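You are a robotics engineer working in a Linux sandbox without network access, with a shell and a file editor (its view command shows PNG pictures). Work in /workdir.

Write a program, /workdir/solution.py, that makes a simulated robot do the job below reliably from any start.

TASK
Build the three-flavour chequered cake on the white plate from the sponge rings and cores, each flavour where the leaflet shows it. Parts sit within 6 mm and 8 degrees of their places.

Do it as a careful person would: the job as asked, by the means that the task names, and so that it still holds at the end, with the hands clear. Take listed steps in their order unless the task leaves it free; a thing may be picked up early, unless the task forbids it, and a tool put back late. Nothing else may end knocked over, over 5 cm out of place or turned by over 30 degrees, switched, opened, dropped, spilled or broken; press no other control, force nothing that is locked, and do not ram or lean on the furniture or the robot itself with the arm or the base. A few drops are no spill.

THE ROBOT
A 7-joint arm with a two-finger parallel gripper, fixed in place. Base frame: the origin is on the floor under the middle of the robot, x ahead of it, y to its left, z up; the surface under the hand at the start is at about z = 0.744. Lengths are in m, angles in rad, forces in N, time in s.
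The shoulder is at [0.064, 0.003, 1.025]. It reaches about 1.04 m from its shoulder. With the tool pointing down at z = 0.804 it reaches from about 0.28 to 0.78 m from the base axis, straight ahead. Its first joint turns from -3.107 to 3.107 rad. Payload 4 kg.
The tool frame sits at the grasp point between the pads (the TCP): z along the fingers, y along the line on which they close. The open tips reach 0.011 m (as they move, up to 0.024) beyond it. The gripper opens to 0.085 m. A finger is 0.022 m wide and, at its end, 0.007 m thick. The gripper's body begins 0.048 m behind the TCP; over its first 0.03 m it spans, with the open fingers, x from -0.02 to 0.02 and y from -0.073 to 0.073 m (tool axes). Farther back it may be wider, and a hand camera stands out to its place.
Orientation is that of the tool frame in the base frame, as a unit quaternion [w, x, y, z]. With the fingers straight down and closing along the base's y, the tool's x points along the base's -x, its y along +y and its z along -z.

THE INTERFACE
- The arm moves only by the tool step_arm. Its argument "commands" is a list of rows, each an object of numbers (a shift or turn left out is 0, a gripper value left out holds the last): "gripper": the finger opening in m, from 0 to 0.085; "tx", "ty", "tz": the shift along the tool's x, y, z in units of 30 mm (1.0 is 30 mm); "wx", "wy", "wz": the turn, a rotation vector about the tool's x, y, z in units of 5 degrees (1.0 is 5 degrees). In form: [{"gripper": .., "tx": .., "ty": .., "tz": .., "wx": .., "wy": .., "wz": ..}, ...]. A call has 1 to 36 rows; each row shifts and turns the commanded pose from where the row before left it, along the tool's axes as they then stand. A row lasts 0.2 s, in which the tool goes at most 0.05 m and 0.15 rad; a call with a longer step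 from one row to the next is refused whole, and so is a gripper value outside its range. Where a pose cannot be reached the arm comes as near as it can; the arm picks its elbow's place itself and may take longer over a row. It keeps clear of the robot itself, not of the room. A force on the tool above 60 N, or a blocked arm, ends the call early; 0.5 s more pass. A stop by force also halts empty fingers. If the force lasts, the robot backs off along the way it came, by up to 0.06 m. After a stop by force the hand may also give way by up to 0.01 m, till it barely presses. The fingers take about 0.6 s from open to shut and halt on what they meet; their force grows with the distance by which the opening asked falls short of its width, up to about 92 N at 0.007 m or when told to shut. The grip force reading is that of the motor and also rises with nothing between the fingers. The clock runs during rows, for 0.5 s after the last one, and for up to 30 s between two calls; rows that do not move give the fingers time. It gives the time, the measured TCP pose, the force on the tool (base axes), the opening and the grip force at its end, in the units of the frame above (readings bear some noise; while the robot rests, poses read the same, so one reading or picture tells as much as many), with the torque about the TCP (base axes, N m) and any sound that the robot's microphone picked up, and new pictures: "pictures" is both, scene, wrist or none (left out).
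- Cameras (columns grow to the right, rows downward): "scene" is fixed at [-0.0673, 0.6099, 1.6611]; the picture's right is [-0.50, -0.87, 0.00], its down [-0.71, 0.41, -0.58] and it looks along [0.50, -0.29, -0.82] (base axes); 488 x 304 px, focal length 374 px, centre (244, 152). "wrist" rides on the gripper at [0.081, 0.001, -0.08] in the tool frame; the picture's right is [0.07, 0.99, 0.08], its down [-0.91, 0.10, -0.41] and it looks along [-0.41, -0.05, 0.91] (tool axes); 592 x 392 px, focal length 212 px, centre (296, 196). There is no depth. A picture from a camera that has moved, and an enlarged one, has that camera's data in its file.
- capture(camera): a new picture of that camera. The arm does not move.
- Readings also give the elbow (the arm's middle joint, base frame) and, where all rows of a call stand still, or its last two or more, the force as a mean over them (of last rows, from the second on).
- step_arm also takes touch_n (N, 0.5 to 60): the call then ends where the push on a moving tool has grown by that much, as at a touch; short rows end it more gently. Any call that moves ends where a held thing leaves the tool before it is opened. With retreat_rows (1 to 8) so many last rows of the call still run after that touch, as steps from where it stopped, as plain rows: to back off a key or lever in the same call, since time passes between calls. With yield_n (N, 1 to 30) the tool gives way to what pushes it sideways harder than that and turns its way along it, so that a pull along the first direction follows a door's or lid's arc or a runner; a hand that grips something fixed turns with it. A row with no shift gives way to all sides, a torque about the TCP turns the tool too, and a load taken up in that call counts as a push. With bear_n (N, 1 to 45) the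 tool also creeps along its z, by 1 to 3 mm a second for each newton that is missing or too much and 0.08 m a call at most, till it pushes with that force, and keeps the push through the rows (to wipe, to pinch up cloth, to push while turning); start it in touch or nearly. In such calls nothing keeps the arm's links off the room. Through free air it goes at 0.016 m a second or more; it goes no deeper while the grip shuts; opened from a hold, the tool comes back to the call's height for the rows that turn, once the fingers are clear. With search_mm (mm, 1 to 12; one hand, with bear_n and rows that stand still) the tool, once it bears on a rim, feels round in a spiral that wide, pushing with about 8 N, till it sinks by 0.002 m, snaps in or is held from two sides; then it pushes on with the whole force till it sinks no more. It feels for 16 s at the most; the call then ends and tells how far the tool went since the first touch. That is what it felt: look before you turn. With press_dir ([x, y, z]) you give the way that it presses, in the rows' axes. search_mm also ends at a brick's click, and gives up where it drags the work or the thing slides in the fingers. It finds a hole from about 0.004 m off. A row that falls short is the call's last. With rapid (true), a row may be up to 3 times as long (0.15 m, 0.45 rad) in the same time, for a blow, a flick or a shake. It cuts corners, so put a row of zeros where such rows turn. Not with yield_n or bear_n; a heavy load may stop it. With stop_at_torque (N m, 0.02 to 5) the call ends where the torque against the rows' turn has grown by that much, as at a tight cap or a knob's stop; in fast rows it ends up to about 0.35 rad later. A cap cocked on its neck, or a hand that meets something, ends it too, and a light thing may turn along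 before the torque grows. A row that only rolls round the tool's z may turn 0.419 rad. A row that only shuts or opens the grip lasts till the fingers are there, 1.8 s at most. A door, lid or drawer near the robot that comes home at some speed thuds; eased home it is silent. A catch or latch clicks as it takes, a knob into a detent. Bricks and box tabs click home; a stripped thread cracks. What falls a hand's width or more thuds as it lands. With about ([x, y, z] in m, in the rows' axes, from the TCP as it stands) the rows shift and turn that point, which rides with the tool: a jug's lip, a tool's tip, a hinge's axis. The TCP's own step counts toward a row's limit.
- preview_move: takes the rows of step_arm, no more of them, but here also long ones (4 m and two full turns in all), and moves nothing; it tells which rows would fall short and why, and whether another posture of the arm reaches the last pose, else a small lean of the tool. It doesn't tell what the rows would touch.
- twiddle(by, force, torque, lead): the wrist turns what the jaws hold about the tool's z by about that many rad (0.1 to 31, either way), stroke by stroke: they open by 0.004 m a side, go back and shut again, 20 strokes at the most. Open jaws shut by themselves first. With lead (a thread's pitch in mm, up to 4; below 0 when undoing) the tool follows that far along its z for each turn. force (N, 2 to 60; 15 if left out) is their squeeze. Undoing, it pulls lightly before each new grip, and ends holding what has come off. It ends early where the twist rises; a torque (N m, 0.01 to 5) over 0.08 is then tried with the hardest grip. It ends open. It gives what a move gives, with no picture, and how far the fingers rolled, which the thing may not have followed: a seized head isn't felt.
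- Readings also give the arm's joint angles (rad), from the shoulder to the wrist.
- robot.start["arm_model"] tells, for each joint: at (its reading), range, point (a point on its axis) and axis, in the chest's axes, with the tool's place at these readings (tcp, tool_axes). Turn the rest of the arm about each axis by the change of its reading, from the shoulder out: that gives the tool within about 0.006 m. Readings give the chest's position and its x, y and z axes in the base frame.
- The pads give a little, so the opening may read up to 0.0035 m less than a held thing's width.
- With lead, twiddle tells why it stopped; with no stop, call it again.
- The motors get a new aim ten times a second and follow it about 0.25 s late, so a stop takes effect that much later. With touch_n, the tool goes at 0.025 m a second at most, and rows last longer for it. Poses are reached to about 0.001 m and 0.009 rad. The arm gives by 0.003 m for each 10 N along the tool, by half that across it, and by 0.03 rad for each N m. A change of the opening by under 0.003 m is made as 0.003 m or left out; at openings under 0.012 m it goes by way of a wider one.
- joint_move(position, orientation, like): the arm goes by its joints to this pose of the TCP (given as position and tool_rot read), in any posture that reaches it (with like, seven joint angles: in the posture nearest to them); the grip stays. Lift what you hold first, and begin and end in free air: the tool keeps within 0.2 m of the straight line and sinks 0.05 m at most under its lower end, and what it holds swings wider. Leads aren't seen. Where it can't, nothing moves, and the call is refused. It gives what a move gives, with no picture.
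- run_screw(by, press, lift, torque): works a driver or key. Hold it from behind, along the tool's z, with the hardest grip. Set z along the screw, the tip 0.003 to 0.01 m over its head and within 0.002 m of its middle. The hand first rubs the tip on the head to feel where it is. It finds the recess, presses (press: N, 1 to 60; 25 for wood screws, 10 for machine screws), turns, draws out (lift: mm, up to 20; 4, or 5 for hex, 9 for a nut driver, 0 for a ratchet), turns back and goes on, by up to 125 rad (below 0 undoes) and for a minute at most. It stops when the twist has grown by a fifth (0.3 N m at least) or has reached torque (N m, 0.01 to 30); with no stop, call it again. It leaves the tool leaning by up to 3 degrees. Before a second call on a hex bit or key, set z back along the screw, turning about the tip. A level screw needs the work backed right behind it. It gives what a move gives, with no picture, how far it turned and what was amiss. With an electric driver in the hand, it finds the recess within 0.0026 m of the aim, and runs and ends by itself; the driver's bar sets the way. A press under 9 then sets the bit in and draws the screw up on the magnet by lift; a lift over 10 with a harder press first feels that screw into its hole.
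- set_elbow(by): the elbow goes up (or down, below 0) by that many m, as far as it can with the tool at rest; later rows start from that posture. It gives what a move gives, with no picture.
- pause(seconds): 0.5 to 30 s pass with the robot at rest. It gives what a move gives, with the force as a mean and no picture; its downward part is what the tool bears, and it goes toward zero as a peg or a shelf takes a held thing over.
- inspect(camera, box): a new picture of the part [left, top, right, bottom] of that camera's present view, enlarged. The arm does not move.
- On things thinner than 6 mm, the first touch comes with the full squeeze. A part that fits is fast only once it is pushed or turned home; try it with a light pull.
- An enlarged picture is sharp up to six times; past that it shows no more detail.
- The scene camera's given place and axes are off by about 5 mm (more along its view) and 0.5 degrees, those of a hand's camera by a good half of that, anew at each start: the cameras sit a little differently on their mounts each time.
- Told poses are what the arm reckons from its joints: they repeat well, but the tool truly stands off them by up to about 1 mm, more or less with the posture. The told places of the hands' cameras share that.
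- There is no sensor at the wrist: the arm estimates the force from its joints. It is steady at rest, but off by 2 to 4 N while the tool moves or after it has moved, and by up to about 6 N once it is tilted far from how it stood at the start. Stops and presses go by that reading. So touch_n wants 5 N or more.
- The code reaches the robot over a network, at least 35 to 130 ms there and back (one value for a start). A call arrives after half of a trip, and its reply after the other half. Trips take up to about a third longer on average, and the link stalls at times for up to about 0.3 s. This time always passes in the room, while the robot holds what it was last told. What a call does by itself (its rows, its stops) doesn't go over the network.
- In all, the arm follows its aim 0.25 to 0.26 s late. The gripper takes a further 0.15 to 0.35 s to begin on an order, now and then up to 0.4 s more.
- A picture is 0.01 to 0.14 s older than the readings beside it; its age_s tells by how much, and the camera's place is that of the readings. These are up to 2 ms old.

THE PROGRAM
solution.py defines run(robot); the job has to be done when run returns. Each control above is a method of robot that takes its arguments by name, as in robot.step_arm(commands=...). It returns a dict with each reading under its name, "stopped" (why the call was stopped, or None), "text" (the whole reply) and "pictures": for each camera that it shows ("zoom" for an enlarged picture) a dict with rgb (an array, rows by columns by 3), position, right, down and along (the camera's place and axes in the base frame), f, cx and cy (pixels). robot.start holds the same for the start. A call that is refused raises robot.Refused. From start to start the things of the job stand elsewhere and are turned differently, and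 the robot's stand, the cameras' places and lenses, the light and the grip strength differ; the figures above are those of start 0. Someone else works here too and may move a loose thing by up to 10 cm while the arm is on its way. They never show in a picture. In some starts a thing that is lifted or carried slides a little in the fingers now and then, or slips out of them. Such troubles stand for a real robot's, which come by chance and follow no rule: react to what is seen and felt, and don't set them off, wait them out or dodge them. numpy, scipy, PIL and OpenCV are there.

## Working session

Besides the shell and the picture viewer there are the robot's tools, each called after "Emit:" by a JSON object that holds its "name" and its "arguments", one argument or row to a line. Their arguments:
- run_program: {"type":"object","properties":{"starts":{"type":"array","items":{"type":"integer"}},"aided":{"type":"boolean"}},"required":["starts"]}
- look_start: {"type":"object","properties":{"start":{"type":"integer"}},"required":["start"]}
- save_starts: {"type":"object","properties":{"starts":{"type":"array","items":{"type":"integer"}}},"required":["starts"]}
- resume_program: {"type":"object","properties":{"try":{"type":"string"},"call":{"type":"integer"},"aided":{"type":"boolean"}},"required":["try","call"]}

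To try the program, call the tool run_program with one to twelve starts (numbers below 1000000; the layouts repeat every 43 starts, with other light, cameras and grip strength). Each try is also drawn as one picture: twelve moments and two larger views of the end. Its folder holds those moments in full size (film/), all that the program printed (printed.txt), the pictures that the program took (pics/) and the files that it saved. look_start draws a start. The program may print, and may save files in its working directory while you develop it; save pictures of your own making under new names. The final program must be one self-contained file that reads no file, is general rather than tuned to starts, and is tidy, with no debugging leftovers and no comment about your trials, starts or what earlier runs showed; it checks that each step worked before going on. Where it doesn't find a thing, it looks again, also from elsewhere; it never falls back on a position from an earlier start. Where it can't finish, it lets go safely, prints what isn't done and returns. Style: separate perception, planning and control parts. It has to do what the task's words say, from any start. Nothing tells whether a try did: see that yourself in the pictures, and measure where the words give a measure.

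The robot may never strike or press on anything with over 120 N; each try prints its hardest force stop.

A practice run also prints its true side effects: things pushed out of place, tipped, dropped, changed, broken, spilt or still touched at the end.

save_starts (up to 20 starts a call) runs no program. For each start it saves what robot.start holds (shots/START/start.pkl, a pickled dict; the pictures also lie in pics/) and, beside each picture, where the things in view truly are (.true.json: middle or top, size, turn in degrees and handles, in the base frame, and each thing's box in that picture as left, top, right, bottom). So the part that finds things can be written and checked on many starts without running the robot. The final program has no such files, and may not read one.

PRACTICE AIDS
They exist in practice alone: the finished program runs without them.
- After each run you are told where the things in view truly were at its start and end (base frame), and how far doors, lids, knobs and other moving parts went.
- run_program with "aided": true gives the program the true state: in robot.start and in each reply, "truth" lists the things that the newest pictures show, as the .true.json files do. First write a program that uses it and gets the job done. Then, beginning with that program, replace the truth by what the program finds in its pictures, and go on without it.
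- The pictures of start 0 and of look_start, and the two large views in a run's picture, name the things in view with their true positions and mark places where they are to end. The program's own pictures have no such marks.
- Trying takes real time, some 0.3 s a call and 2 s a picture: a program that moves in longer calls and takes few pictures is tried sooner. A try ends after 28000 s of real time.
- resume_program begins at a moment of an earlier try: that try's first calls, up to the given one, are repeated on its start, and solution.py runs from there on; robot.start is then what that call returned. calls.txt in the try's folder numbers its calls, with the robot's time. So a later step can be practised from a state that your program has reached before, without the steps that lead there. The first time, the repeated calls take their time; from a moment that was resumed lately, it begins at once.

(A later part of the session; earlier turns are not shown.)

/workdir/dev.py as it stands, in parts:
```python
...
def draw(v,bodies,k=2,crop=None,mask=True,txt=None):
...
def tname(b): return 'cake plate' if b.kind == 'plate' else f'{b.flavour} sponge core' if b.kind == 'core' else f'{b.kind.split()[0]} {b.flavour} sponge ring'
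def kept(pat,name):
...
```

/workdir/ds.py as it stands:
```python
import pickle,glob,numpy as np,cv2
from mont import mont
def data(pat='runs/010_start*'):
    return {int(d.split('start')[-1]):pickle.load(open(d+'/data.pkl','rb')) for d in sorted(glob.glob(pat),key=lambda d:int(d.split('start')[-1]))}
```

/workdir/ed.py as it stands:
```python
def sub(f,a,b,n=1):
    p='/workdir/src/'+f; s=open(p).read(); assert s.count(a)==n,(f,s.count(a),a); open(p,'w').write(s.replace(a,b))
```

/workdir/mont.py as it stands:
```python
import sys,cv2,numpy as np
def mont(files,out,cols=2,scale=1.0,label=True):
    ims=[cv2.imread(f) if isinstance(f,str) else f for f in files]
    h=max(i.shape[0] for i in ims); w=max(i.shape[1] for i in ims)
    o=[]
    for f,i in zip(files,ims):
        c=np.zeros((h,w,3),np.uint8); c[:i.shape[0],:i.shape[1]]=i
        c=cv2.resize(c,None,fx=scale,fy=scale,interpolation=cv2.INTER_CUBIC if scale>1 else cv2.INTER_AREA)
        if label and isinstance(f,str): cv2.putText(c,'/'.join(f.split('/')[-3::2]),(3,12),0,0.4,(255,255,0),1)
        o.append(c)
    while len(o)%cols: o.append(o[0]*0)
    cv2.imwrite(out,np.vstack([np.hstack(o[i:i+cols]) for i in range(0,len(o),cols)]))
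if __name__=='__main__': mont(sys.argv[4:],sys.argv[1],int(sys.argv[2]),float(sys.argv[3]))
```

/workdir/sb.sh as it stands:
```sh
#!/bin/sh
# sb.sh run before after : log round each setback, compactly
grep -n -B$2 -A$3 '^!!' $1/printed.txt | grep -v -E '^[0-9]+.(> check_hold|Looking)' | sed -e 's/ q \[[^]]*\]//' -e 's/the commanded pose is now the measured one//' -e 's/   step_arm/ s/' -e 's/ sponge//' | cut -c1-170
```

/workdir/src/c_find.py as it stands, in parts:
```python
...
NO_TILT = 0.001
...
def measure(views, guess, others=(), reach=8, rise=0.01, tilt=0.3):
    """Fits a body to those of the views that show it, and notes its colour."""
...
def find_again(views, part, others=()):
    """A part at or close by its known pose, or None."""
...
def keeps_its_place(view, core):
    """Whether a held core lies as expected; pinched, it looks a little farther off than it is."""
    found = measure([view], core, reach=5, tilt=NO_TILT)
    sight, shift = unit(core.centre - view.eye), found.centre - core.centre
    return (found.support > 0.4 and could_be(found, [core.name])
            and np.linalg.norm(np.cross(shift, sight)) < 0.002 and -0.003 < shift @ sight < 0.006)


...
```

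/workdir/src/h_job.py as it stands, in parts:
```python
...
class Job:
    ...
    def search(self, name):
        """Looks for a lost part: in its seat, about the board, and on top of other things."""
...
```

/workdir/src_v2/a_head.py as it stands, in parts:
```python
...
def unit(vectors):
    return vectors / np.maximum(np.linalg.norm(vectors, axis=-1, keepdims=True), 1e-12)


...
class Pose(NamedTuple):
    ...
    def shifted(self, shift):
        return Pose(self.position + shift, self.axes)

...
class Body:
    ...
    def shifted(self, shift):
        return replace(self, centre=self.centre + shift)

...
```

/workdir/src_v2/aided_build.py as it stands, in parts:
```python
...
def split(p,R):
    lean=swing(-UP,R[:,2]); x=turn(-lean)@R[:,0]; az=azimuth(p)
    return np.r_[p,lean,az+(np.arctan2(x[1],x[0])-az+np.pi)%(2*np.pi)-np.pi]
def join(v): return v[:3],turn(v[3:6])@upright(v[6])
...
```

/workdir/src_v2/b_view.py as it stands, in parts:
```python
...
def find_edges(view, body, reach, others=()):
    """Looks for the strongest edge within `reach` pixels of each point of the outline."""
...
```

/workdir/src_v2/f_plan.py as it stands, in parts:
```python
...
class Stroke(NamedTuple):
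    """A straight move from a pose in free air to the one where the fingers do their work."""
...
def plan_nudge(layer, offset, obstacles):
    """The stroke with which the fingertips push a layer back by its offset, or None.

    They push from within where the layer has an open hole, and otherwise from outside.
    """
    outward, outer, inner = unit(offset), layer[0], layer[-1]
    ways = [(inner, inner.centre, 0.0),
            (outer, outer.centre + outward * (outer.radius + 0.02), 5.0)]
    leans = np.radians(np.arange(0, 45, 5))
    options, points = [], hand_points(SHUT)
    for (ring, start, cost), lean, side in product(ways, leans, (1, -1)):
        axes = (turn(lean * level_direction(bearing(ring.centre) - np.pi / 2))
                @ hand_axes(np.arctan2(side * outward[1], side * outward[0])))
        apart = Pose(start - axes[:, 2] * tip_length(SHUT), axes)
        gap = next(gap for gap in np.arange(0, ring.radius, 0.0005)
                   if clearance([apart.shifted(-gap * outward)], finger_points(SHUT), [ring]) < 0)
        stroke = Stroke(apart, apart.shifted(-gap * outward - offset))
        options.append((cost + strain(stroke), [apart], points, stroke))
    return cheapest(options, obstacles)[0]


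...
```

```bash
cd /workdir; python3 - <<'E'
import glob,re,numpy as np
errs=[]
for f in sorted(glob.glob('runs/038_*/printed.txt')):
    L=open(f).read().split('\n'); print(f)
    def offs(l): return [np.array(x.split(),float) for x in re.findall(r'off \[(.*?)\]',l)]
    for i,l in enumerate(L):
        if l.startswith('< follow_layers'):
            e=[np.array(x.split(),float) for x in re.findall(r'err \[(.*?)\]',l)]
            if '> check_seat' not in ' '.join(L[i-12:i]): errs+=[np.hypot(*(x-e[-1])[:2]) for x in e[:-1]]
        if l.startswith('> nudge'):
            b=offs(L[i-1]); k=[np.hypot(*x)>2.99 for x in b].index(True)
            j=next(j for j in range(i,len(L)) if L[j].startswith('< follow_layers')); a=offs(L[j])
            P=[np.array(eval(re.search(r'\[.*?\]',L[i+n])[0])) for n in (2,3)]; u=b[k]/np.hypot(*b[k])
            n=sum(1 for x in L[:i] if x.startswith('< check_seat') and 'True' in x)
            print('  parts',n,'layer',k,b[k],'->',a[k],'left %.1f'%(a[k]@u),'stroke %.0f'%(1e3*np.linalg.norm(P[1]-P[0])),L[i+3].split(' F ')[1].split(' q')[0])
print(np.percentile(errs,[50,90,100]))
E
./sb.sh runs/038_start826957 9 1 | cut -c1-150 | tail -42
```

```text
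runs/038_start133/printed.txt
  parts 3 layer 0 [-2.8 -3.7] -> [-0.4  0.1] left 0.2 stroke 14 [-1.5, -1.6, -0.4]
  parts 7 layer 1 [5.5 6.2] -> [0.7 1.3] left 1.4 stroke 18 [2.4, 1.5, 2.0]
  parts 7 layer 2 [-5.8 -1.8] -> [0.6 0.4] left -0.7 stroke 38 [-0.3, -0.5, 1.1]
  parts 8 layer 1 [ 2.1 -4.9] -> [-0.1 -0.2] left 0.1 stroke 14 [1.9, -0.4, 0.1]
runs/038_start17/printed.txt
  parts 2 layer 0 [ 3.4 -0.4] -> [ 3.4 -0.5] left 3.4 stroke 10 [1.1, 1.2, 0.4]
  parts 2 layer 0 [ 3.4 -0.5] -> [ 3.3 -0.4] left 3.3 stroke 11 [1.8, 1.1, 2.1]
  parts 2 layer 0 [ 3.3 -0.4] -> [ 3.  -0.4] left 3.0 stroke 10 [0.9, 1.9, 0.3]
  parts 2 layer 0 [ 3.  -0.4] -> [ 3.1 -0.4] left 3.1 stroke 9 [1.7, -0.1, 1.4]
  parts 2 layer 0 [ 3.1 -0.4] -> [ 3.1 -0.4] left 3.1 stroke 9 [0.8, 0.0, 1.9]
  parts 3 layer 0 [ 3.3 -0.7] -> [-1.8 -0.3] left -1.7 stroke 13 [1.4, 0.7, 2.0]
  parts 7 layer 1 [ 4.6 -0.6] -> [-0.5  0.4] left -0.5 stroke 12 [1.4, 0.0, 1.5]
  parts 7 layer 2 [-9.6  0.5] -> [-0.5  0.3] left 0.5 stroke 44 [-1.2, 0.8, 1.2]
runs/038_start197/printed.txt
  parts 2 layer 0 [3.7 0.5] -> [3.7 0.6] left 3.7 stroke 12 [0.0, -0.4, -1.6]
  parts 2 layer 0 [3.7 0.6] -> [3.5 0.6] left 3.6 stroke 12 [0.0, 0.7, -1.6]
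  parts 2 layer 0 [3.5 0.6] -> [3.4 0.5] left 3.4 stroke 12 [0.2, 0.1, -0.5]
  parts 2 layer 0 [3.4 0.5] -> [3.1 0.4] left 3.1 stroke 12 [-0.2, -0.7, -1.5]
  parts 2 layer 0 [3.1 0.4] -> [3.1 0.4] left 3.1 stroke 11 [1.3, -1.3, -1.7]
  parts 3 layer 0 [3.1 0.3] -> [-1.4 -0.1] left -1.4 stroke 12 [0.6, -0.8, -1.1]
  parts 5 layer 1 [8.4 4.6] -> [3.2 1.4] left 3.5 stroke 18 [0.4, 0.0, 0.0]
  parts 5 layer 1 [3.2 1.4] -> [3.2 1.2] left 3.4 stroke 12 [-0.3, -0.1, -1.0]
  parts 5 layer 1 [3.2 1.2] -> [3.1 1.4] left 3.4 stroke 11 [-0.5, -0.7, 0.0]
  parts 5 layer 1 [3.1 1.4] -> [3.1 1.2] left 3.3 stroke 12 [-0.2, -0.7, -0.9]
  parts 5 layer 1 [3.1 1.2] -> [3.1 1.2] left 3.3 stroke 11 [0.3, -1.0, -0.2]
  parts 6 layer 1 [3.2 1.3] -> [-1.6 -0.7] left -1.7 stroke 12 [0.4, -1.3, -0.9]
  parts 7 layer 1 [-10.3  -3. ] -> [ 0.8 -0.7] left -0.6 stroke 21 [-1.9, -0.9, 0.0]
  parts 7 layer 2 [12.1  2.9] -> [ 1.3 -0.7] left 1.1 stroke 49 [0.4, -1.3, 1.6]
runs/038_start28/printed.txt
  parts 2 layer 0 [2.9 2.6] -> [2.8 2.7] left 3.9 stroke 9 [-0.3, -1.0, 0.0]
  parts 2 layer 0 [2.8 2.7] -> [2.9 2.5] left 3.8 stroke 9 [-0.4, 0.8, -0.3]
  parts 2 layer 0 [2.9 2.5] -> [2.8 2.6] left 3.8 stroke 10 [-0.6, 2.2, -0.8]
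  parts 2 layer 0 [2.8 2.6] -> [2.8 2.6] left 3.8 stroke 9 [2.6, -0.1, -2.2]
  parts 2 layer 0 [2.8 2.6] -> [2.8 2.5] left 3.8 stroke 10 [-1.5, 2.2, -0.8]
  parts 3 layer 0 [2.8 2.5] -> [-0.4 -0.4] left -0.6 stroke 13 [-0.1, 1.6, -2.4]
  parts 5 layer 0 [-2. -3.] -> [0.9 0.9] left -1.2 stroke 13 [-1.2, 0.3, 1.2]
runs/038_start607/printed.txt
  parts 4 layer 0 [-4.6  1.9] -> [-1.1  0.7] left 1.3 stroke 14 [-2.8, 1.4, 0.2]
  parts 4 layer 1 [ 3.7 -1.6] -> [ 0.3 -0.4] left 0.4 stroke 40 [-0.3, -0.8, 0.5]
  parts 8 layer 2 [-1.9  7.3] -> [-1.1  2.7] left 2.9 stroke 16 [-0.6, 1.1, 0.4]
runs/038_start826957/printed.txt
  parts 2 layer 0 [-6.8  0.8] -> [-4.2  0.6] left 4.2 stroke 15 [-0.4, -2.1, 0.8]
  parts 2 layer 0 [-4.2  0.6] -> [-4.   0.6] left 4.0 stroke 12 [0.3, -1.0, -0.2]
  parts 2 layer 0 [-4.   0.6] -> [-3.5  0.4] left 3.5 stroke 13 [-1.2, -1.7, 0.1]
  parts 2 layer 0 [-3.5  0.4] -> [-3.5  0.5] left 3.5 stroke 12 [0.7, -1.8, -0.3]
  parts 2 layer 0 [-3.5  0.5] -> [-3.5  0.4] left 3.5 stroke 12 [-0.8, -1.3, -0.4]
  parts 3 layer 0 [-3.4  0.2] -> [-1.1  0.2] left 1.1 stroke 13 [-0.6, 0.8, 0.2]
  parts 4 layer 0 [0.8 3.9] -> [0.4 1. ] left 1.1 stroke 13 [1.2, 1.0, 1.1]
  parts 4 layer 1 [-0.7 -4.1] -> [-0.3 -0.9] left 0.9 stroke 40 [0.6, -1.1, -0.1]
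  parts 7 layer 1 [ 5.3 -6.1] -> [ 0.7 -0.2] left 0.6 stroke 18 [0.6, -1.9, 1.0]
  parts 7 layer 2 [-6.6  7.1] -> [-0.2  0. ] left 0.1 stroke 46 [0.2, -0.4, 1.2]
[0.60827625 1.20706106 1.92353841]
279:!! the lemon large ring does not sit in its place
--
461- s 10 498.7 [0.5668, 0.186, 0.9153] w 0.0016 0.1 F [-0.7, -1.4, -1.0] 
462- s 13 501.8 [0.5408, 0.2254, 0.9395] w 0.0851 0.1 F [0.2, -0.7, 0.7] 
463-   pic 293
464- s 11 504.6 [0.5911, -0.0098, 0.9397] w 0.0851 0.0 F [-0.2, -1.4, -0.1] 
465-   pic 295
466-< find_stack 0.0s [ 6.3 -3.4  0. ]
467-< follow_layers 0.2s 1: off [0.6 1. ] err [-0.2  0.7  0.3] | off [ 5.4 -5.7] err [-1.4  1.1  0.2] | cake plate err [-0.8 -0.2  1.6]
468-< find_at_seat 2.0s large cherry ring err [-0.4 -0.3  0.6] sup 0.70 tilt 0/0 off seat [ 5.5 -8.1  0.1]
469-< check_seat 2.3s False
470:!! the cherry large ring does not sit in its place
--
607-< keeps_its_place 0.0s True
608-< check_hold 0.0s lemon core err [1.9 1.3 4.3] sup 0.67 tilt 0/0 in hand [ 1.8  0.2 22.4]
609-> put []
610- s 3 641.6 [0.5544, 0.2994, 0.8451] w 0.0456 0.5 F [0.9, -1.4, 0.7] 
611- s 12 644.5 [0.5548, 0.2995, 0.8013] w 0.0456 1.7 F [0.8, -0.2, 3.7] 
612- s 1 645.6 [0.5549, 0.299, 0.7989] w 0.0536 0.0 F [1.2, -1.3, 1.3] 
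613-   pause 0 646.7 [0.555, 0.2991, 0.7992] w 0.0536 0.1 F [1.2, -1.2, 1.3] 
614- s 5 648.2 [0.5545, 0.2996, 0.8398] w 0.0536 0.1 F [-0.3, -0.1, -0.5] 
615:!! the lemon core needs another grip
--
648-< keeps_its_place 0.0s True
649-< check_hold 0.0s lemon core err [2.8 0.6 4.2] sup 0.69 tilt 0/0 in hand [ 2.1  0.5 22.2]
650-> put []
651- s 3 670.7 [0.5538, 0.2999, 0.8444] w 0.0456 0.4 F [0.4, -0.8, 0.5] 
652- s 11 673.4 [0.5541, 0.2995, 0.801] w 0.0461 2.5 F [0.5, -2.2, 6.2] 
653- s 1 674.4 [0.5536, 0.2993, 0.7992] w 0.0536 0.1 F [0.0, -0.7, 1.6] 
654-   pause 0 675.4 [0.5536, 0.2993, 0.7993] w 0.0536 0.1 F [0.0, -0.7, 1.4] 
655- s 5 677.0 [0.5534, 0.299, 0.8393] w 0.0536 0.0 F [0.7, -1.8, 1.3] 
656:!! the lemon core needs another grip
--
685-> set_down []
686- s 11 698.3 [0.554, 0.2991, 0.8429] w 0.0456 0.6 F [-0.5, -1.6, 0.5] 
687-   pic 422
689-< keeps_its_place 0.0s True
690-< check_hold 0.0s lemon core err [1.8 1.  5.6] sup 0.68 tilt 0/0 in hand [ 1.9  0.1 21.3]
691-> put []
692- s 3 699.4 [0.554, 0.2991, 0.8428] w 0.0456 0.7 F [0.0, -1.9, -0.7] 
693- s 11 702.5 [0.554, 0.2995, 0.8014] w 0.0456 0.3 F [0.3, -1.2, 1.4] stopped in row 11: the force on the tool changed by as much as was asked; the 
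694:!! stopped in row 11: the force on the tool changed by as much as was asked; the commanded pose now lies on the row's line, as far along as the to
```

```bash
cd /workdir && export OMP_NUM_THREADS=1 OPENBLAS_NUM_THREADS=1; sed -n 585,730p runs/038_start826957/printed.txt | grep "pic\|keeps\|< check_hold\|!!" | cut -c1-130; cat > t38.py <<'E'
from dev import *
ims=[]
for d,V,args,T in kept('runs/038_start826957','keeps_its_place'):
    v=V[0]; core=args[0][0]
    if core.flavour!='lemon': continue
    found = measure([v], core, reach=5, tilt=NO_TILT)
    sight, shift = unit(core.centre - v.eye), found.centre - core.centre
    p=find_again([v],core)
    print(v.tag,'sup %.2f'%found.support,'at expected %.2f'%find_edges(v,core,3).support,'lat %.1f dep %.1f'%(1e3*np.linalg.norm(np.cross(shift, sight)),1e3*shift@sight),p and (round(p.support,2),((p.centre-core.centre)*1e3).round(1),round(np.degrees(p.tilt))),'true',((T[tname(core)]['centre']-core.centre)*1e3).round(1))
    if len(ims)<9 and v.tag: ims+=[draw(v,b,4,(core.centre,60),False,str(v.tag)) for b in ([],[core],[found])]
cv2.imwrite('v/lem.png',np.vstack([np.hstack(ims[i:i+3]) for i in (0,3)]))
E
python3 t38.py
```

```text
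   pic 368
   pic 374
< keeps_its_place 0.0s True
< check_hold 0.0s lemon sponge core err [0.3 0.2 1.1] sup 0.85 tilt 0/0 in hand [-0.1 -0.4 25.9]
   pic 376
< keeps_its_place 0.0s False
< check_hold 0.1s lemon sponge core err [ 2.4 -0.4  4.6] sup 0.67 tilt 0/0 in hand [ 1.8  0.2 22.4]
   pic 378
< keeps_its_place 0.0s True
< check_hold 0.0s lemon sponge core err [1.9 1.3 4.3] sup 0.67 tilt 0/0 in hand [ 1.8  0.2 22.4]
!! the lemon core needs another grip
   pic 386
   pic 388
   pic 390
   pic 396
< keeps_its_place 0.0s True
< check_hold 0.0s lemon sponge core err [-0.5  0.3  0.7] sup 0.82 tilt 0/0 in hand [-0.4 -0.4 25.9]
   pic 398
< keeps_its_place 0.0s False
< check_hold 0.2s lemon sponge core err [ 2.3 -0.5  4.5] sup 0.69 tilt 0/0 in hand [ 2.1  0.5 22.2]
   pic 400
< keeps_its_place 0.0s True
< check_hold 0.0s lemon sponge core err [2.8 0.6 4.2] sup 0.69 tilt 0/0 in hand [ 2.1  0.5 22.2]
!! the lemon core needs another grip
   pic 408
   pic 410
   pic 412
   pic 418
< keeps_its_place 0.0s True
< check_hold 0.0s lemon sponge core err [ 0.5 -0.4  0.4] sup 0.86 tilt 0/0 in hand [-0.2  0.6 26.1]
   pic 420
< keeps_its_place 0.0s False
< check_hold 0.1s lemon sponge core err [ 2.5 -0.4  5.3] sup 0.68 tilt 0/0 in hand [ 1.9  0.1 21.3]
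   pic 422
< keeps_its_place 0.0s True
< check_hold 0.0s lemon sponge core err [1.8 1.  5.6] sup 0.68 tilt 0/0 in hand [ 1.9  0.1 21.3]
!! stopped in row 11: the force on the tool changed by as much as was asked; the commanded pose now lies on the row's line, as far
   pic 426
< keeps_its_place 0.0s True
< check_hold 0.0s lemon sponge core err [1.6 0.4 5.2] sup 0.68 tilt 0/0 in hand [ 1.9  0.1 21.3]
   pic 428
< keeps_its_place 0.0s False
< check_hold 0.1s lemon sponge core err [ 0.2 -0.5  0.1] sup 0.80 tilt 0/1 in hand [-0.  0. 26.]
   pic 430
< keeps_its_place 0.0s False
< check_hold 0.1s lemon sponge core err [ 2.8 -0.3  5.1] sup 0.66 tilt 0/0 in hand [ 2.4  0.5 21.2]
   pic 432
< keeps_its_place 0.0s True
< check_hold 0.0s lemon sponge core err [1.8 0.3 5.1] sup 0.66 tilt 0/1 in hand [ 2.4  0.5 21.2]
   pic 439
374 sup 0.51 at expected 0.35 lat 0.8 dep 1.4 (0.51, array([-0.7, -0.5, -1.4]), 1) true [-0.3 -0.2 -1.1]
376 sup 0.61 at expected 0.53 lat 0.5 dep -3.5 (0.64, array([1.6, 0.3, 2.7]), 2) true [-0.3  0.2 -0.9]
378 sup 0.73 at expected 0.35 lat 0.6 dep 4.5 (0.77, array([-1.9, -1.2, -4.2]), 1) true [-1.9 -1.3 -4.3]
396 sup 0.73 at expected 0.45 lat 0.7 dep 0.4 (0.75, array([ 0.4, -0.1, -0.8]), 1) true [ 0.5 -0.3 -0.7]
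398 sup 0.61 at expected 0.31 lat 0.6 dep -4.0 (0.63, array([2.2, 0.1, 2.9]), 2) true [ 0.3  0.1 -0.8]
400 sup 0.72 at expected 0.30 lat 0.5 dep 5.0 (0.75, array([-2.4, -1.2, -4.4]), 0) true [-2.8 -0.6 -4.2]
418 sup 0.73 at expected 0.58 lat 0.6 dep 0.4 (0.75, array([-0.5,  0.4, -0.6]), 1) true [-0.5  0.4 -0.4]
420 sup 0.61 at expected 0.56 lat 1.1 dep -4.6 (0.65, array([1.9, 0.8, 4.5]), 6) true [-0.5  1.3 -0.5]
422 sup 0.76 at expected 0.33 lat 1.5 dep 5.2 (0.77, array([-1.4, -1.3, -5.2]), 0) true [-1.8 -1.  -5.6]
426 sup 0.73 at expected 0.31 lat 1.3 dep 5.2 (0.74, array([-1.6, -1.3, -5. ]), 1) true [-1.6 -0.4 -5.2]
428 sup 0.58 at expected 0.47 lat 0.7 dep -3.3 (0.82, array([-1.9, -0.3, -4.7]), 0) true [-2.1  0.2 -4.8]
430 sup 0.61 at expected 0.55 lat 0.7 dep -4.6 (0.63, array([2. , 0.5, 3.7]), 3) true [-0.4  0.3 -0.3]
432 sup 0.85 at expected 0.47 lat 1.2 dep 4.9 (0.85, array([-1.9, -0. , -4.8]), 2) true [-1.8 -0.3 -5.1]
```

View /workdir/v/lem.png

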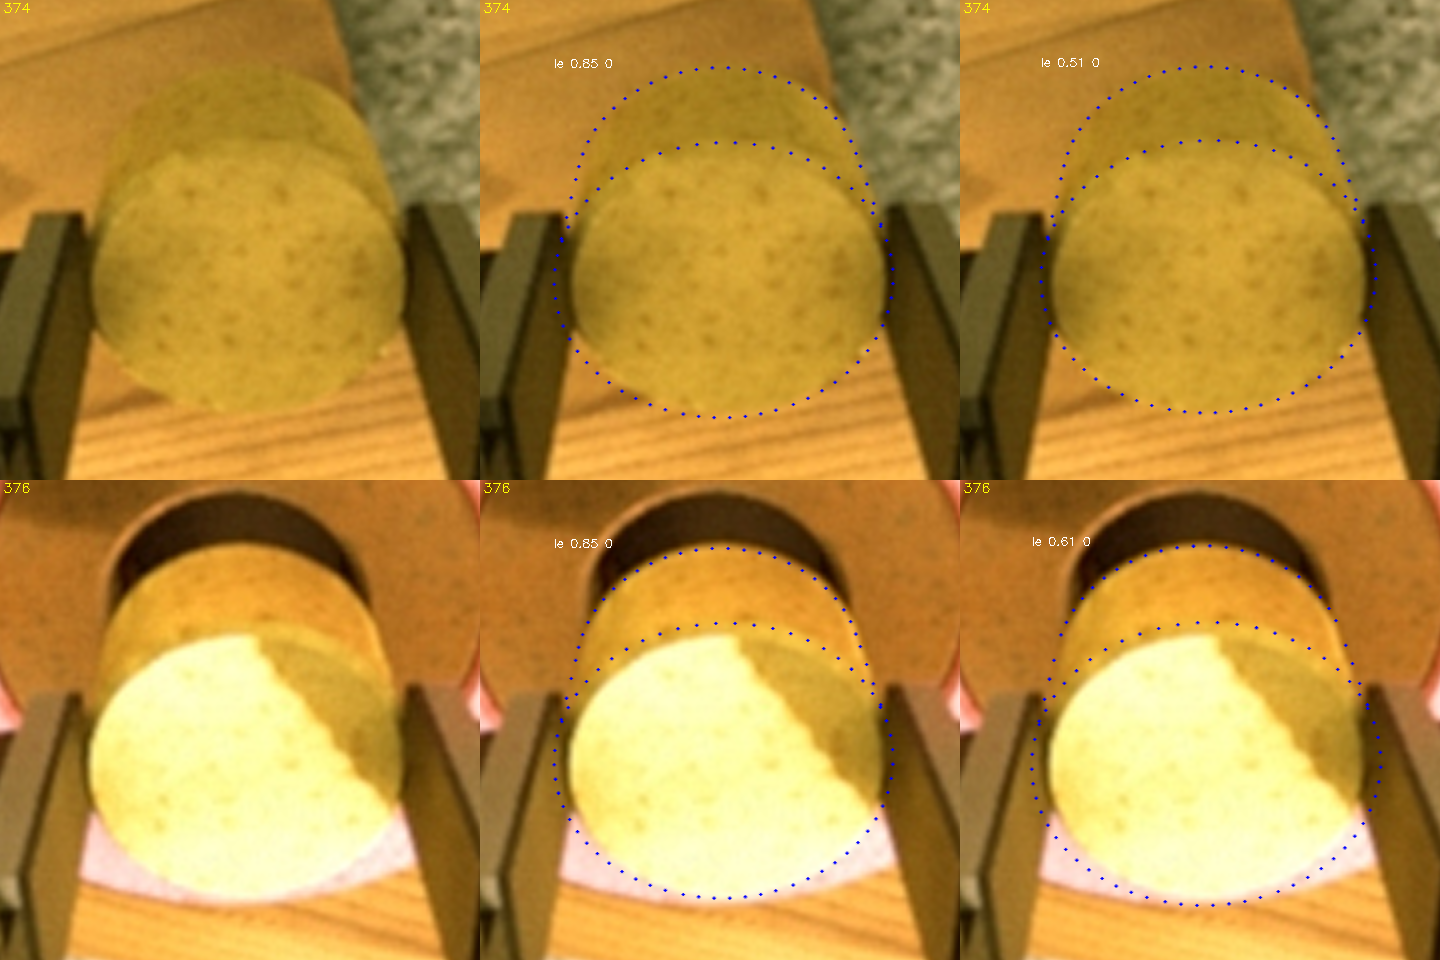

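```bash
cd /workdir && export OMP_NUM_THREADS=1 OPENBLAS_NUM_THREADS=1; python3 - <<'E'
from ed import sub
sub('c_find.py','''    """Whether a held core lies as expected; pinched, it looks a little farther off than it is."""''','''    """Whether a held core lies as expected; one view tells its distance only roughly."""''')
sub('c_find.py','''and -0.003 < shift @ sight < 0.006)''','''and abs(shift @ sight) < 0.006)''')
sub('f_plan.py','''        stroke = Stroke(apart, apart.shifted(-gap * outward - offset))''','''        play = 0.0025 * (ring is not outer)  # an inner ring yields before it takes the layer along
        stroke = Stroke(apart, apart.shifted(-(gap + play) * outward - offset))''')
E
python3 t34.py | sed -n '/rejected/,$p' | cut -c1-130 | head -8; ./mk.sh; python3 unused.py
```

```text
rejected pos
019_start28 220 lemon sup 0.51 lat 0.9 dep -11.3 off 3 tilt 20 mis 9 True [0.053 0.093 0.31 ] False False
024_start56 86 cocoa sup 0.77 lat 2.4 dep -0.0 off 3 tilt 6 mis 2 True [ 0.031  0.266 -0.776] False True
036_start486314 93 lemon sup 0.80 lat 1.2 dep 6.9 off 1 tilt 39 mis 2 True [ 0.049  0.249 -0.123] False True
not standing out
021_start50 129 cherry sup 0.78 lat 1.9 dep -3.2 off 1 tilt 36 mis 10 False [ 0.314  0.022 -0.085] True False
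021_start50 132 cherry sup 0.77 lat 1.3 dep -1.2 off 1 tilt 15 mis 16 False [ 0.133  0.043 -0.283] True False
neg
1776 solution.py
unused ['__init__', 'run']
unused attrs []
undefined {'setback', 'reason'}
```

Emit:
{"name": "run_program", "arguments": {
  "starts": [826957,4301,4303,4306,4307,4310,4312,4315,4318,4321,4324,4329]
}}

```text
start 826957: the program ran to its end; ended at 386 s after 244 calls; force stops 0; side effects: none; picture: runs/039_start826957/film.png
truly, at the start (base frame, m): cake plate middle [0.635, 0.124, 0.769], turned -97.0 degrees; large cocoa sponge ring middle [0.713, 0.354, 0.775], turned 174.0 degrees; small lemon sponge ring middle [0.428, -0.047, 0.775], turned 170.0 degrees; cherry sponge core middle [0.483, 0.085, 0.775], turned -64.0 degrees; large lemon sponge ring middle [0.508, 0.444, 0.775], turned 53.0 degrees; small cherry sponge ring middle [0.405, -0.172, 0.775], turned 168.0 degrees; cocoa sponge core middle [0.449, 0.213, 0.775], turned 138.0 degrees; large cherry sponge ring middle [0.655, -0.099, 0.775], turned -64.0 degrees; small cocoa sponge ring middle [0.455, 0.321, 0.775], turned 97.0 degrees; lemon sponge core middle [0.628, -0.227, 0.775], turned -93.0 degrees; olive work board middle [0.588, 0.139, 0.753], turned -96.0 degrees
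truly, at the end (base frame, m): cake plate middle [0.635, 0.124, 0.769], turned -97.0 degrees; large cocoa sponge ring middle [0.634, 0.124, 0.784], turned 157.0 degrees; large lemon sponge ring middle [0.634, 0.123, 0.811], turned 20.0 degrees; large cherry sponge ring middle [0.634, 0.124, 0.837], turned -42.0 degrees; small cocoa sponge ring middle [0.634, 0.124, 0.837], turned 62.0 degrees; lemon sponge core middle [0.633, 0.124, 0.837], turned -57.0 degrees; olive work board middle [0.588, 0.139, 0.753], turned -96.0 degrees
Looking again: the cocoa small ring is not where it was.
The cake is built.

start 4301: the program ran to its end; ended at 389 s after 250 calls; force stops 0; side effects: none; picture: runs/039_start4301/film.png
truly, at the start (base frame, m): cake plate middle [0.634, 0.063, 0.763], turned -109.0 degrees; large cocoa sponge ring middle [0.618, -0.162, 0.769], turned -33.0 degrees; small cherry sponge ring middle [0.476, 0.244, 0.769], turned -158.0 degrees; lemon sponge core middle [0.66, -0.33, 0.769], turned -140.0 degrees; large cherry sponge ring middle [0.672, 0.325, 0.769], turned 51.0 degrees; small lemon sponge ring middle [0.469, -0.202, 0.769], turned 67.0 degrees; cocoa sponge core middle [0.497, 0.086, 0.769], turned 42.0 degrees; large lemon sponge ring middle [0.519, 0.441, 0.769], turned 39.0 degrees; small cocoa sponge ring middle [0.475, -0.068, 0.769], turned 113.0 degrees; cherry sponge core middle [0.461, 0.138, 0.769], turned -77.0 degrees; olive work board middle [0.582, 0.058, 0.747], turned -94.0 degrees
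truly, at the end (base frame, m): cake plate middle [0.634, 0.063, 0.763], turned -109.0 degrees; large cocoa sponge ring middle [0.634, 0.063, 0.779], turned -5.0 degrees; large cherry sponge ring middle [0.634, 0.063, 0.805], turned 29.0 degrees; large lemon sponge ring middle [0.633, 0.063, 0.832], turned 0.0 degrees; small cocoa sponge ring middle [0.633, 0.063, 0.832], turned 138.0 degrees; cherry sponge core middle [0.634, 0.063, 0.832], turned -95.0 degrees; olive work board middle [0.582, 0.058, 0.747], turned -94.0 degrees
Looking again: the cocoa large ring is not where it was.
Looking again: stopped in row 12: the force on the tool changed by as much as was asked; the commanded pose now lies on the row's line, as far along as the tool got.
The cake is built.

start 4303: the program ran to its end; ended at 364 s after 231 calls; force stops 0; side effects: none; picture: runs/039_start4303/film.png
truly, at the start (base frame, m): cake plate middle [0.615, -0.075, 0.76], turned -111.0 degrees; large cherry sponge ring middle [0.54, 0.286, 0.765], turned 45.0 degrees; small lemon sponge ring middle [0.345, -0.357, 0.765], turned 27.0 degrees; cocoa sponge core middle [0.489, 0.028, 0.765], turned 9.0 degrees; large lemon sponge ring middle [0.688, 0.097, 0.765], turned -61.0 degrees; small cocoa sponge ring middle [0.525, 0.144, 0.765], turned -149.0 degrees; cherry sponge core middle [0.337, -0.158, 0.748], turned -121.0 degrees; large cocoa sponge ring middle [0.571, -0.246, 0.765], turned -134.0 degrees; small cherry sponge ring middle [0.456, -0.2, 0.765], turned 81.0 degrees; lemon sponge core middle [0.492, -0.381, 0.765], turned -170.0 degrees; olive work board middle [0.56, -0.042, 0.744], turned -107.0 degrees
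truly, at the end (base frame, m): cake plate middle [0.615, -0.075, 0.76], turned -111.0 degrees; large cherry sponge ring middle [0.615, -0.075, 0.774], turned 6.0 degrees; large lemon sponge ring middle [0.615, -0.075, 0.798], turned -76.0 degrees; large cocoa sponge ring middle [0.616, -0.075, 0.822], turned -116.0 degrees; small cherry sponge ring middle [0.616, -0.074, 0.822], turned 100.0 degrees; lemon sponge core middle [0.616, -0.074, 0.822], turned -139.0 degrees; olive work board middle [0.56, -0.042, 0.744], turned -107.0 degrees
The cake is built.

start 4306: the program ran to its end; ended at 362 s after 231 calls; force stops 0; side effects: none; picture: runs/039_start4306/film.png
truly, at the start (base frame, m): cake plate middle [0.606, 0.108, 0.769], turned -76.0 degrees; large lemon sponge ring middle [0.653, -0.09, 0.774], turned 70.0 degrees; small cherry sponge ring middle [0.477, -0.016, 0.774], turned -56.0 degrees; cocoa sponge core middle [0.4, 0.113, 0.757], turned 93.0 degrees; large cherry sponge ring middle [0.535, 0.506, 0.77], turned -69.0 degrees; small cocoa sponge ring middle [0.546, -0.244, 0.774], turned 82.0 degrees; lemon sponge core middle [0.63, -0.24, 0.774], turned -127.0 degrees; large cocoa sponge ring middle [0.651, 0.302, 0.774], turned -115.0 degrees; small lemon sponge ring middle [0.435, 0.343, 0.774], turned 31.0 degrees; cherry sponge core middle [0.434, 0.198, 0.774], turned -151.0 degrees; olive work board middle [0.579, 0.114, 0.753], turned -88.0 degrees
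truly, at the end (base frame, m): cake plate middle [0.606, 0.108, 0.769], turned -76.0 degrees; large lemon sponge ring middle [0.606, 0.108, 0.783], turned 90.0 degrees; large cherry sponge ring middle [0.606, 0.108, 0.808], turned -145.0 degrees; large cocoa sponge ring middle [0.606, 0.108, 0.833], turned -131.0 degrees; small lemon sponge ring middle [0.605, 0.108, 0.833], turned 0.0 degrees; cherry sponge core middle [0.605, 0.108, 0.833], turned -168.0 degrees; olive work board middle [0.579, 0.114, 0.753], turned -88.0 degrees
The cake is built.

start 4307: the program ran to its end; ended at 426 s after 265 calls; force stops 0; side effects: none; picture: runs/039_start4307/film.png
truly, at the start (base frame, m): cake plate middle [0.681, 0.077, 0.771], turned -98.0 degrees; large lemon sponge ring middle [0.697, 0.395, 0.776], turned 81.0 degrees; small cocoa sponge ring middle [0.588, 0.225, 0.776], turned 8.0 degrees; cherry sponge core middle [0.477, 0.023, 0.768], turned 51.0 degrees; large cocoa sponge ring middle [0.661, -0.123, 0.776], turned 170.0 degrees; small cherry sponge ring middle [0.501, -0.26, 0.776], turned -48.0 degrees; lemon sponge core middle [0.68, -0.338, 0.759], turned -73.0 degrees; large cherry sponge ring middle [0.74, 0.246, 0.776], turned -148.0 degrees; small lemon sponge ring middle [0.512, -0.102, 0.776], turned 138.0 degrees; cocoa sponge core middle [0.531, 0.139, 0.776], turned -67.0 degrees
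truly, at the end (base frame, m): cake plate middle [0.627, 0.066, 0.771], turned -99.0 degrees; large lemon sponge ring middle [0.626, 0.067, 0.785], turned 56.0 degrees; large cocoa sponge ring middle [0.626, 0.066, 0.811], turned -171.0 degrees; large cherry sponge ring middle [0.626, 0.066, 0.836], turned -161.0 degrees; small lemon sponge ring middle [0.626, 0.066, 0.836], turned 158.0 degrees; cocoa sponge core middle [0.627, 0.066, 0.836], turned -55.0 degrees; olive work board middle [0.644, 0.058, 0.755], turned -98.0 degrees
Looking again: the lemon large ring does not sit in its place.
The cake is built.

start 4310: the program ran to its end; ended at 362 s after 231 calls; force stops 0; side effects: none; picture: runs/039_start4310/film.png
truly, at the start (base frame, m): cake plate middle [0.679, 0.004, 0.755], turned -103.0 degrees; large lemon sponge ring middle [0.723, 0.175, 0.761], turned 155.0 degrees; small cherry sponge ring middle [0.491, 0.178, 0.761], turned -22.0 degrees; cocoa sponge core middle [0.58, 0.184, 0.761], turned 66.0 degrees; large cherry sponge ring middle [0.587, 0.38, 0.761], turned 93.0 degrees; small cocoa sponge ring middle [0.464, -0.117, 0.761], turned -75.0 degrees; lemon sponge core middle [0.616, -0.282, 0.761], turned -151.0 degrees; large cocoa sponge ring middle [0.669, -0.168, 0.761], turned 128.0 degrees; small lemon sponge ring middle [0.505, -0.327, 0.761], turned 103.0 degrees; cherry sponge core middle [0.543, -0.028, 0.761], turned 36.0 degrees; olive work board middle [0.613, 0.01, 0.74], turned -98.0 degrees; cake leaflet middle [0.928, 0.058, 0.863], turned -97.0 degrees
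truly, at the end (base frame, m): cake plate middle [0.679, 0.004, 0.755], turned -103.0 degrees; large lemon sponge ring middle [0.678, 0.004, 0.77], turned 141.0 degrees; large cherry sponge ring middle [0.678, 0.004, 0.795], turned 58.0 degrees; large cocoa sponge ring middle [0.678, 0.004, 0.82], turned 144.0 degrees; small lemon sponge ring middle [0.678, 0.005, 0.82], turned 139.0 degrees; cherry sponge core middle [0.678, 0.005, 0.82], turned 40.0 degrees; olive work board middle [0.613, 0.01, 0.74], turned -98.0 degrees
The cake is built.

start 4312: the program ran to its end; ended at 360 s after 231 calls; force stops 0; side effects: none; picture: runs/039_start4312/film.png
truly, at the start (base frame, m): cake plate middle [0.57, 0.101, 0.761], turned -83.0 degrees; large cocoa sponge ring middle [0.589, -0.065, 0.767], turned -148.0 degrees; small lemon sponge ring middle [0.382, 0.283, 0.767], turned -45.0 degrees; cherry sponge core middle [0.621, -0.221, 0.767], turned -100.0 degrees; large lemon sponge ring middle [0.552, 0.272, 0.767], turned 69.0 degrees; small cherry sponge ring middle [0.368, -0.04, 0.767], turned 39.0 degrees; cocoa sponge core middle [0.394, 0.126, 0.767], turned 91.0 degrees; large cherry sponge ring middle [0.411, 0.483, 0.763], turned 95.0 degrees; small cocoa sponge ring middle [0.423, -0.282, 0.76], turned 22.0 degrees; lemon sponge core middle [0.523, -0.225, 0.767], turned 152.0 degrees
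truly, at the end (base frame, m): cake plate middle [0.57, 0.101, 0.761], turned -83.0 degrees; large cocoa sponge ring middle [0.57, 0.101, 0.775], turned -129.0 degrees; large lemon sponge ring middle [0.57, 0.101, 0.8], turned 51.0 degrees; large cherry sponge ring middle [0.57, 0.102, 0.825], turned 33.0 degrees; small cocoa sponge ring middle [0.57, 0.101, 0.825], turned 82.0 degrees; lemon sponge core middle [0.57, 0.102, 0.825], turned -170.0 degrees; olive work board middle [0.511, 0.105, 0.746], turned -91.0 degrees
The cake is built.

start 4315: the program ran to its end; ended at 401 s after 231 calls; force stops 0; side effects: none; picture: runs/039_start4315/film.png
truly, at the start (base frame, m): cake plate middle [0.615, 0.003, 0.754], turned -100.0 degrees; large cocoa sponge ring middle [0.533, 0.395, 0.76], turned 74.0 degrees; small lemon sponge ring middle [0.465, 0.164, 0.76], turned 107.0 degrees; cherry sponge core middle [0.424, 0.013, 0.76], turned 141.0 degrees; large lemon sponge ring middle [0.607, -0.211, 0.76], turned -29.0 degrees; small cherry sponge ring middle [0.388, -0.122, 0.76], turned -61.0 degrees; cocoa sponge core middle [0.428, 0.078, 0.76], turned -151.0 degrees; large cherry sponge ring middle [0.67, 0.212, 0.76], turned 98.0 degrees; small cocoa sponge ring middle [0.446, -0.321, 0.76], turned -58.0 degrees; lemon sponge core middle [0.665, -0.374, 0.75], turned 175.0 degrees; olive work board middle [0.559, 0.041, 0.739], turned -98.0 degrees
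truly, at the end (base frame, m): cake plate middle [0.615, 0.003, 0.754], turned -100.0 degrees; large cocoa sponge ring middle [0.614, 0.002, 0.768], turned 34.0 degrees; large lemon sponge ring middle [0.615, 0.002, 0.792], turned -8.0 degrees; large cherry sponge ring middle [0.615, 0.002, 0.816], turned 79.0 degrees; small cocoa sponge ring middle [0.614, 0.002, 0.816], turned -17.0 degrees; lemon sponge core middle [0.614, 0.003, 0.816], turned -145.0 degrees; olive work board middle [0.559, 0.041, 0.739], turned -98.0 degrees
The cake is built.

start 4318: the program ran to its end; ended at 393 s after 231 calls; force stops 0; side effects: none; picture: runs/039_start4318/film.png
truly, at the start (base frame, m): cake plate middle [0.755, -0.015, 0.763], turned -163.0 degrees; large lemon sponge ring middle [0.738, 0.245, 0.769], turned -153.0 degrees; small cherry sponge ring middle [0.595, 0.162, 0.769], turned -170.0 degrees; cocoa sponge core middle [0.548, 0.02, 0.769], turned -143.0 degrees; large cherry sponge ring middle [0.745, -0.195, 0.769], turned 12.0 degrees; small cocoa sponge ring middle [0.619, -0.372, 0.769], turned 174.0 degrees; lemon sponge core middle [0.533, -0.096, 0.769], turned -134.0 degrees; large cocoa sponge ring middle [0.527, 0.292, 0.769], turned 94.0 degrees; small lemon sponge ring middle [0.533, -0.195, 0.769], turned -165.0 degrees; cherry sponge core middle [0.541, -0.3, 0.769], turned 152.0 degrees
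truly, at the end (base frame, m): cake plate middle [0.755, -0.015, 0.763], turned -163.0 degrees; large lemon sponge ring middle [0.755, -0.015, 0.779], turned -174.0 degrees; large cherry sponge ring middle [0.755, -0.014, 0.805], turned 27.0 degrees; large cocoa sponge ring middle [0.756, -0.014, 0.831], turned 61.0 degrees; small lemon sponge ring middle [0.755, -0.014, 0.831], turned -144.0 degrees; cherry sponge core middle [0.756, -0.014, 0.831], turned -180.0 degrees; olive work board middle [0.665, -0.007, 0.748], turned -89.0 degrees
The cake is built.

start 4321: the program ran to its end; ended at 375 s after 231 calls; force stops 0; side effects: none; picture: runs/039_start4321/film.png
truly, at the start (base frame, m): cake plate middle [0.626, -0.039, 0.774], turned -85.0 degrees; large lemon sponge ring middle [0.673, 0.125, 0.779], turned -19.0 degrees; small cherry sponge ring middle [0.471, -0.367, 0.779], turned 33.0 degrees; cocoa sponge core middle [0.473, -0.089, 0.779], turned 134.0 degrees; large cherry sponge ring middle [0.535, 0.326, 0.779], turned -35.0 degrees; small cocoa sponge ring middle [0.466, 0.114, 0.779], turned -70.0 degrees; lemon sponge core middle [0.696, -0.399, 0.779], turned -173.0 degrees; large cocoa sponge ring middle [0.62, -0.225, 0.779], turned 33.0 degrees; small lemon sponge ring middle [0.447, -0.173, 0.779], turned -156.0 degrees; cherry sponge core middle [0.464, 0.026, 0.779], turned 41.0 degrees; olive work board middle [0.586, -0.044, 0.758], turned -94.0 degrees
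truly, at the end (base frame, m): cake plate middle [0.626, -0.039, 0.774], turned -85.0 degrees; large lemon sponge ring middle [0.625, -0.038, 0.788], turned -35.0 degrees; large cherry sponge ring middle [0.625, -0.038, 0.814], turned -73.0 degrees; large cocoa sponge ring middle [0.626, -0.039, 0.839], turned 51.0 degrees; small lemon sponge ring middle [0.626, -0.039, 0.839], turned -135.0 degrees; cherry sponge core middle [0.627, -0.04, 0.839], turned 35.0 degrees; olive work board middle [0.586, -0.044, 0.758], turned -94.0 degrees
The cake is built.

start 4324: the program ran to its end; ended at 389 s after 244 calls; force stops 0; side effects: none; picture: runs/039_start4324/film.png
truly, at the start (base frame, m): cake plate middle [0.635, 0.124, 0.769], turned -97.0 degrees; large cocoa sponge ring middle [0.713, 0.354, 0.775], turned 174.0 degrees; small lemon sponge ring middle [0.428, -0.046, 0.775], turned 170.0 degrees; cherry sponge core middle [0.483, 0.086, 0.775], turned -64.0 degrees; large lemon sponge ring middle [0.508, 0.444, 0.775], turned 53.0 degrees; small cherry sponge ring middle [0.405, -0.172, 0.775], turned 168.0 degrees; cocoa sponge core middle [0.448, 0.213, 0.775], turned 138.0 degrees; large cherry sponge ring middle [0.655, -0.099, 0.775], turned -64.0 degrees; small cocoa sponge ring middle [0.455, 0.322, 0.775], turned 97.0 degrees; lemon sponge core middle [0.628, -0.227, 0.775], turned -93.0 degrees; olive work board middle [0.588, 0.14, 0.753], turned -96.0 degrees
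truly, at the end (base frame, m): cake plate middle [0.635, 0.124, 0.769], turned -97.0 degrees; large cocoa sponge ring middle [0.634, 0.124, 0.784], turned 157.0 degrees; large lemon sponge ring middle [0.635, 0.125, 0.811], turned 20.0 degrees; large cherry sponge ring middle [0.634, 0.125, 0.837], turned -42.0 degrees; small cocoa sponge ring middle [0.634, 0.124, 0.837], turned 71.0 degrees; lemon sponge core middle [0.634, 0.124, 0.837], turned -58.0 degrees; olive work board middle [0.588, 0.14, 0.753], turned -96.0 degrees
Looking again: the lemon small ring is not where it was.
The cake is built.

start 4329: the program ran to its end; ended at 377 s after 231 calls; force stops 0; side effects: none; picture: runs/039_start4329/film.png
truly, at the start (base frame, m): cake plate middle [0.629, 0.02, 0.758], turned -94.0 degrees; large lemon sponge ring middle [0.683, 0.208, 0.763], turned 178.0 degrees; small cocoa sponge ring middle [0.512, -0.135, 0.763], turned -113.0 degrees; cherry sponge core middle [0.629, -0.314, 0.763], turned 22.0 degrees; large cocoa sponge ring middle [0.633, 0.384, 0.763], turned -99.0 degrees; small cherry sponge ring middle [0.487, 0.159, 0.763], turned 67.0 degrees; lemon sponge core middle [0.473, 0.079, 0.763], turned -122.0 degrees; large cherry sponge ring middle [0.664, -0.189, 0.763], turned 66.0 degrees; small lemon sponge ring middle [0.464, -0.329, 0.763], turned -56.0 degrees; cocoa sponge core middle [0.453, -0.026, 0.763], turned 167.0 degrees; olive work board middle [0.593, 0.01, 0.742], turned -93.0 degrees
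truly, at the end (base frame, m): cake plate middle [0.629, 0.02, 0.758], turned -94.0 degrees; large lemon sponge ring middle [0.629, 0.019, 0.772], turned 161.0 degrees; large cocoa sponge ring middle [0.629, 0.02, 0.796], turned -130.0 degrees; large cherry sponge ring middle [0.631, 0.02, 0.82], turned 85.0 degrees; small lemon sponge ring middle [0.631, 0.019, 0.82], turned -14.0 degrees; cocoa sponge core middle [0.631, 0.019, 0.82], turned 169.0 degrees; olive work board middle [0.593, 0.01, 0.742], turned -93.0 degrees
The cake is built.
```

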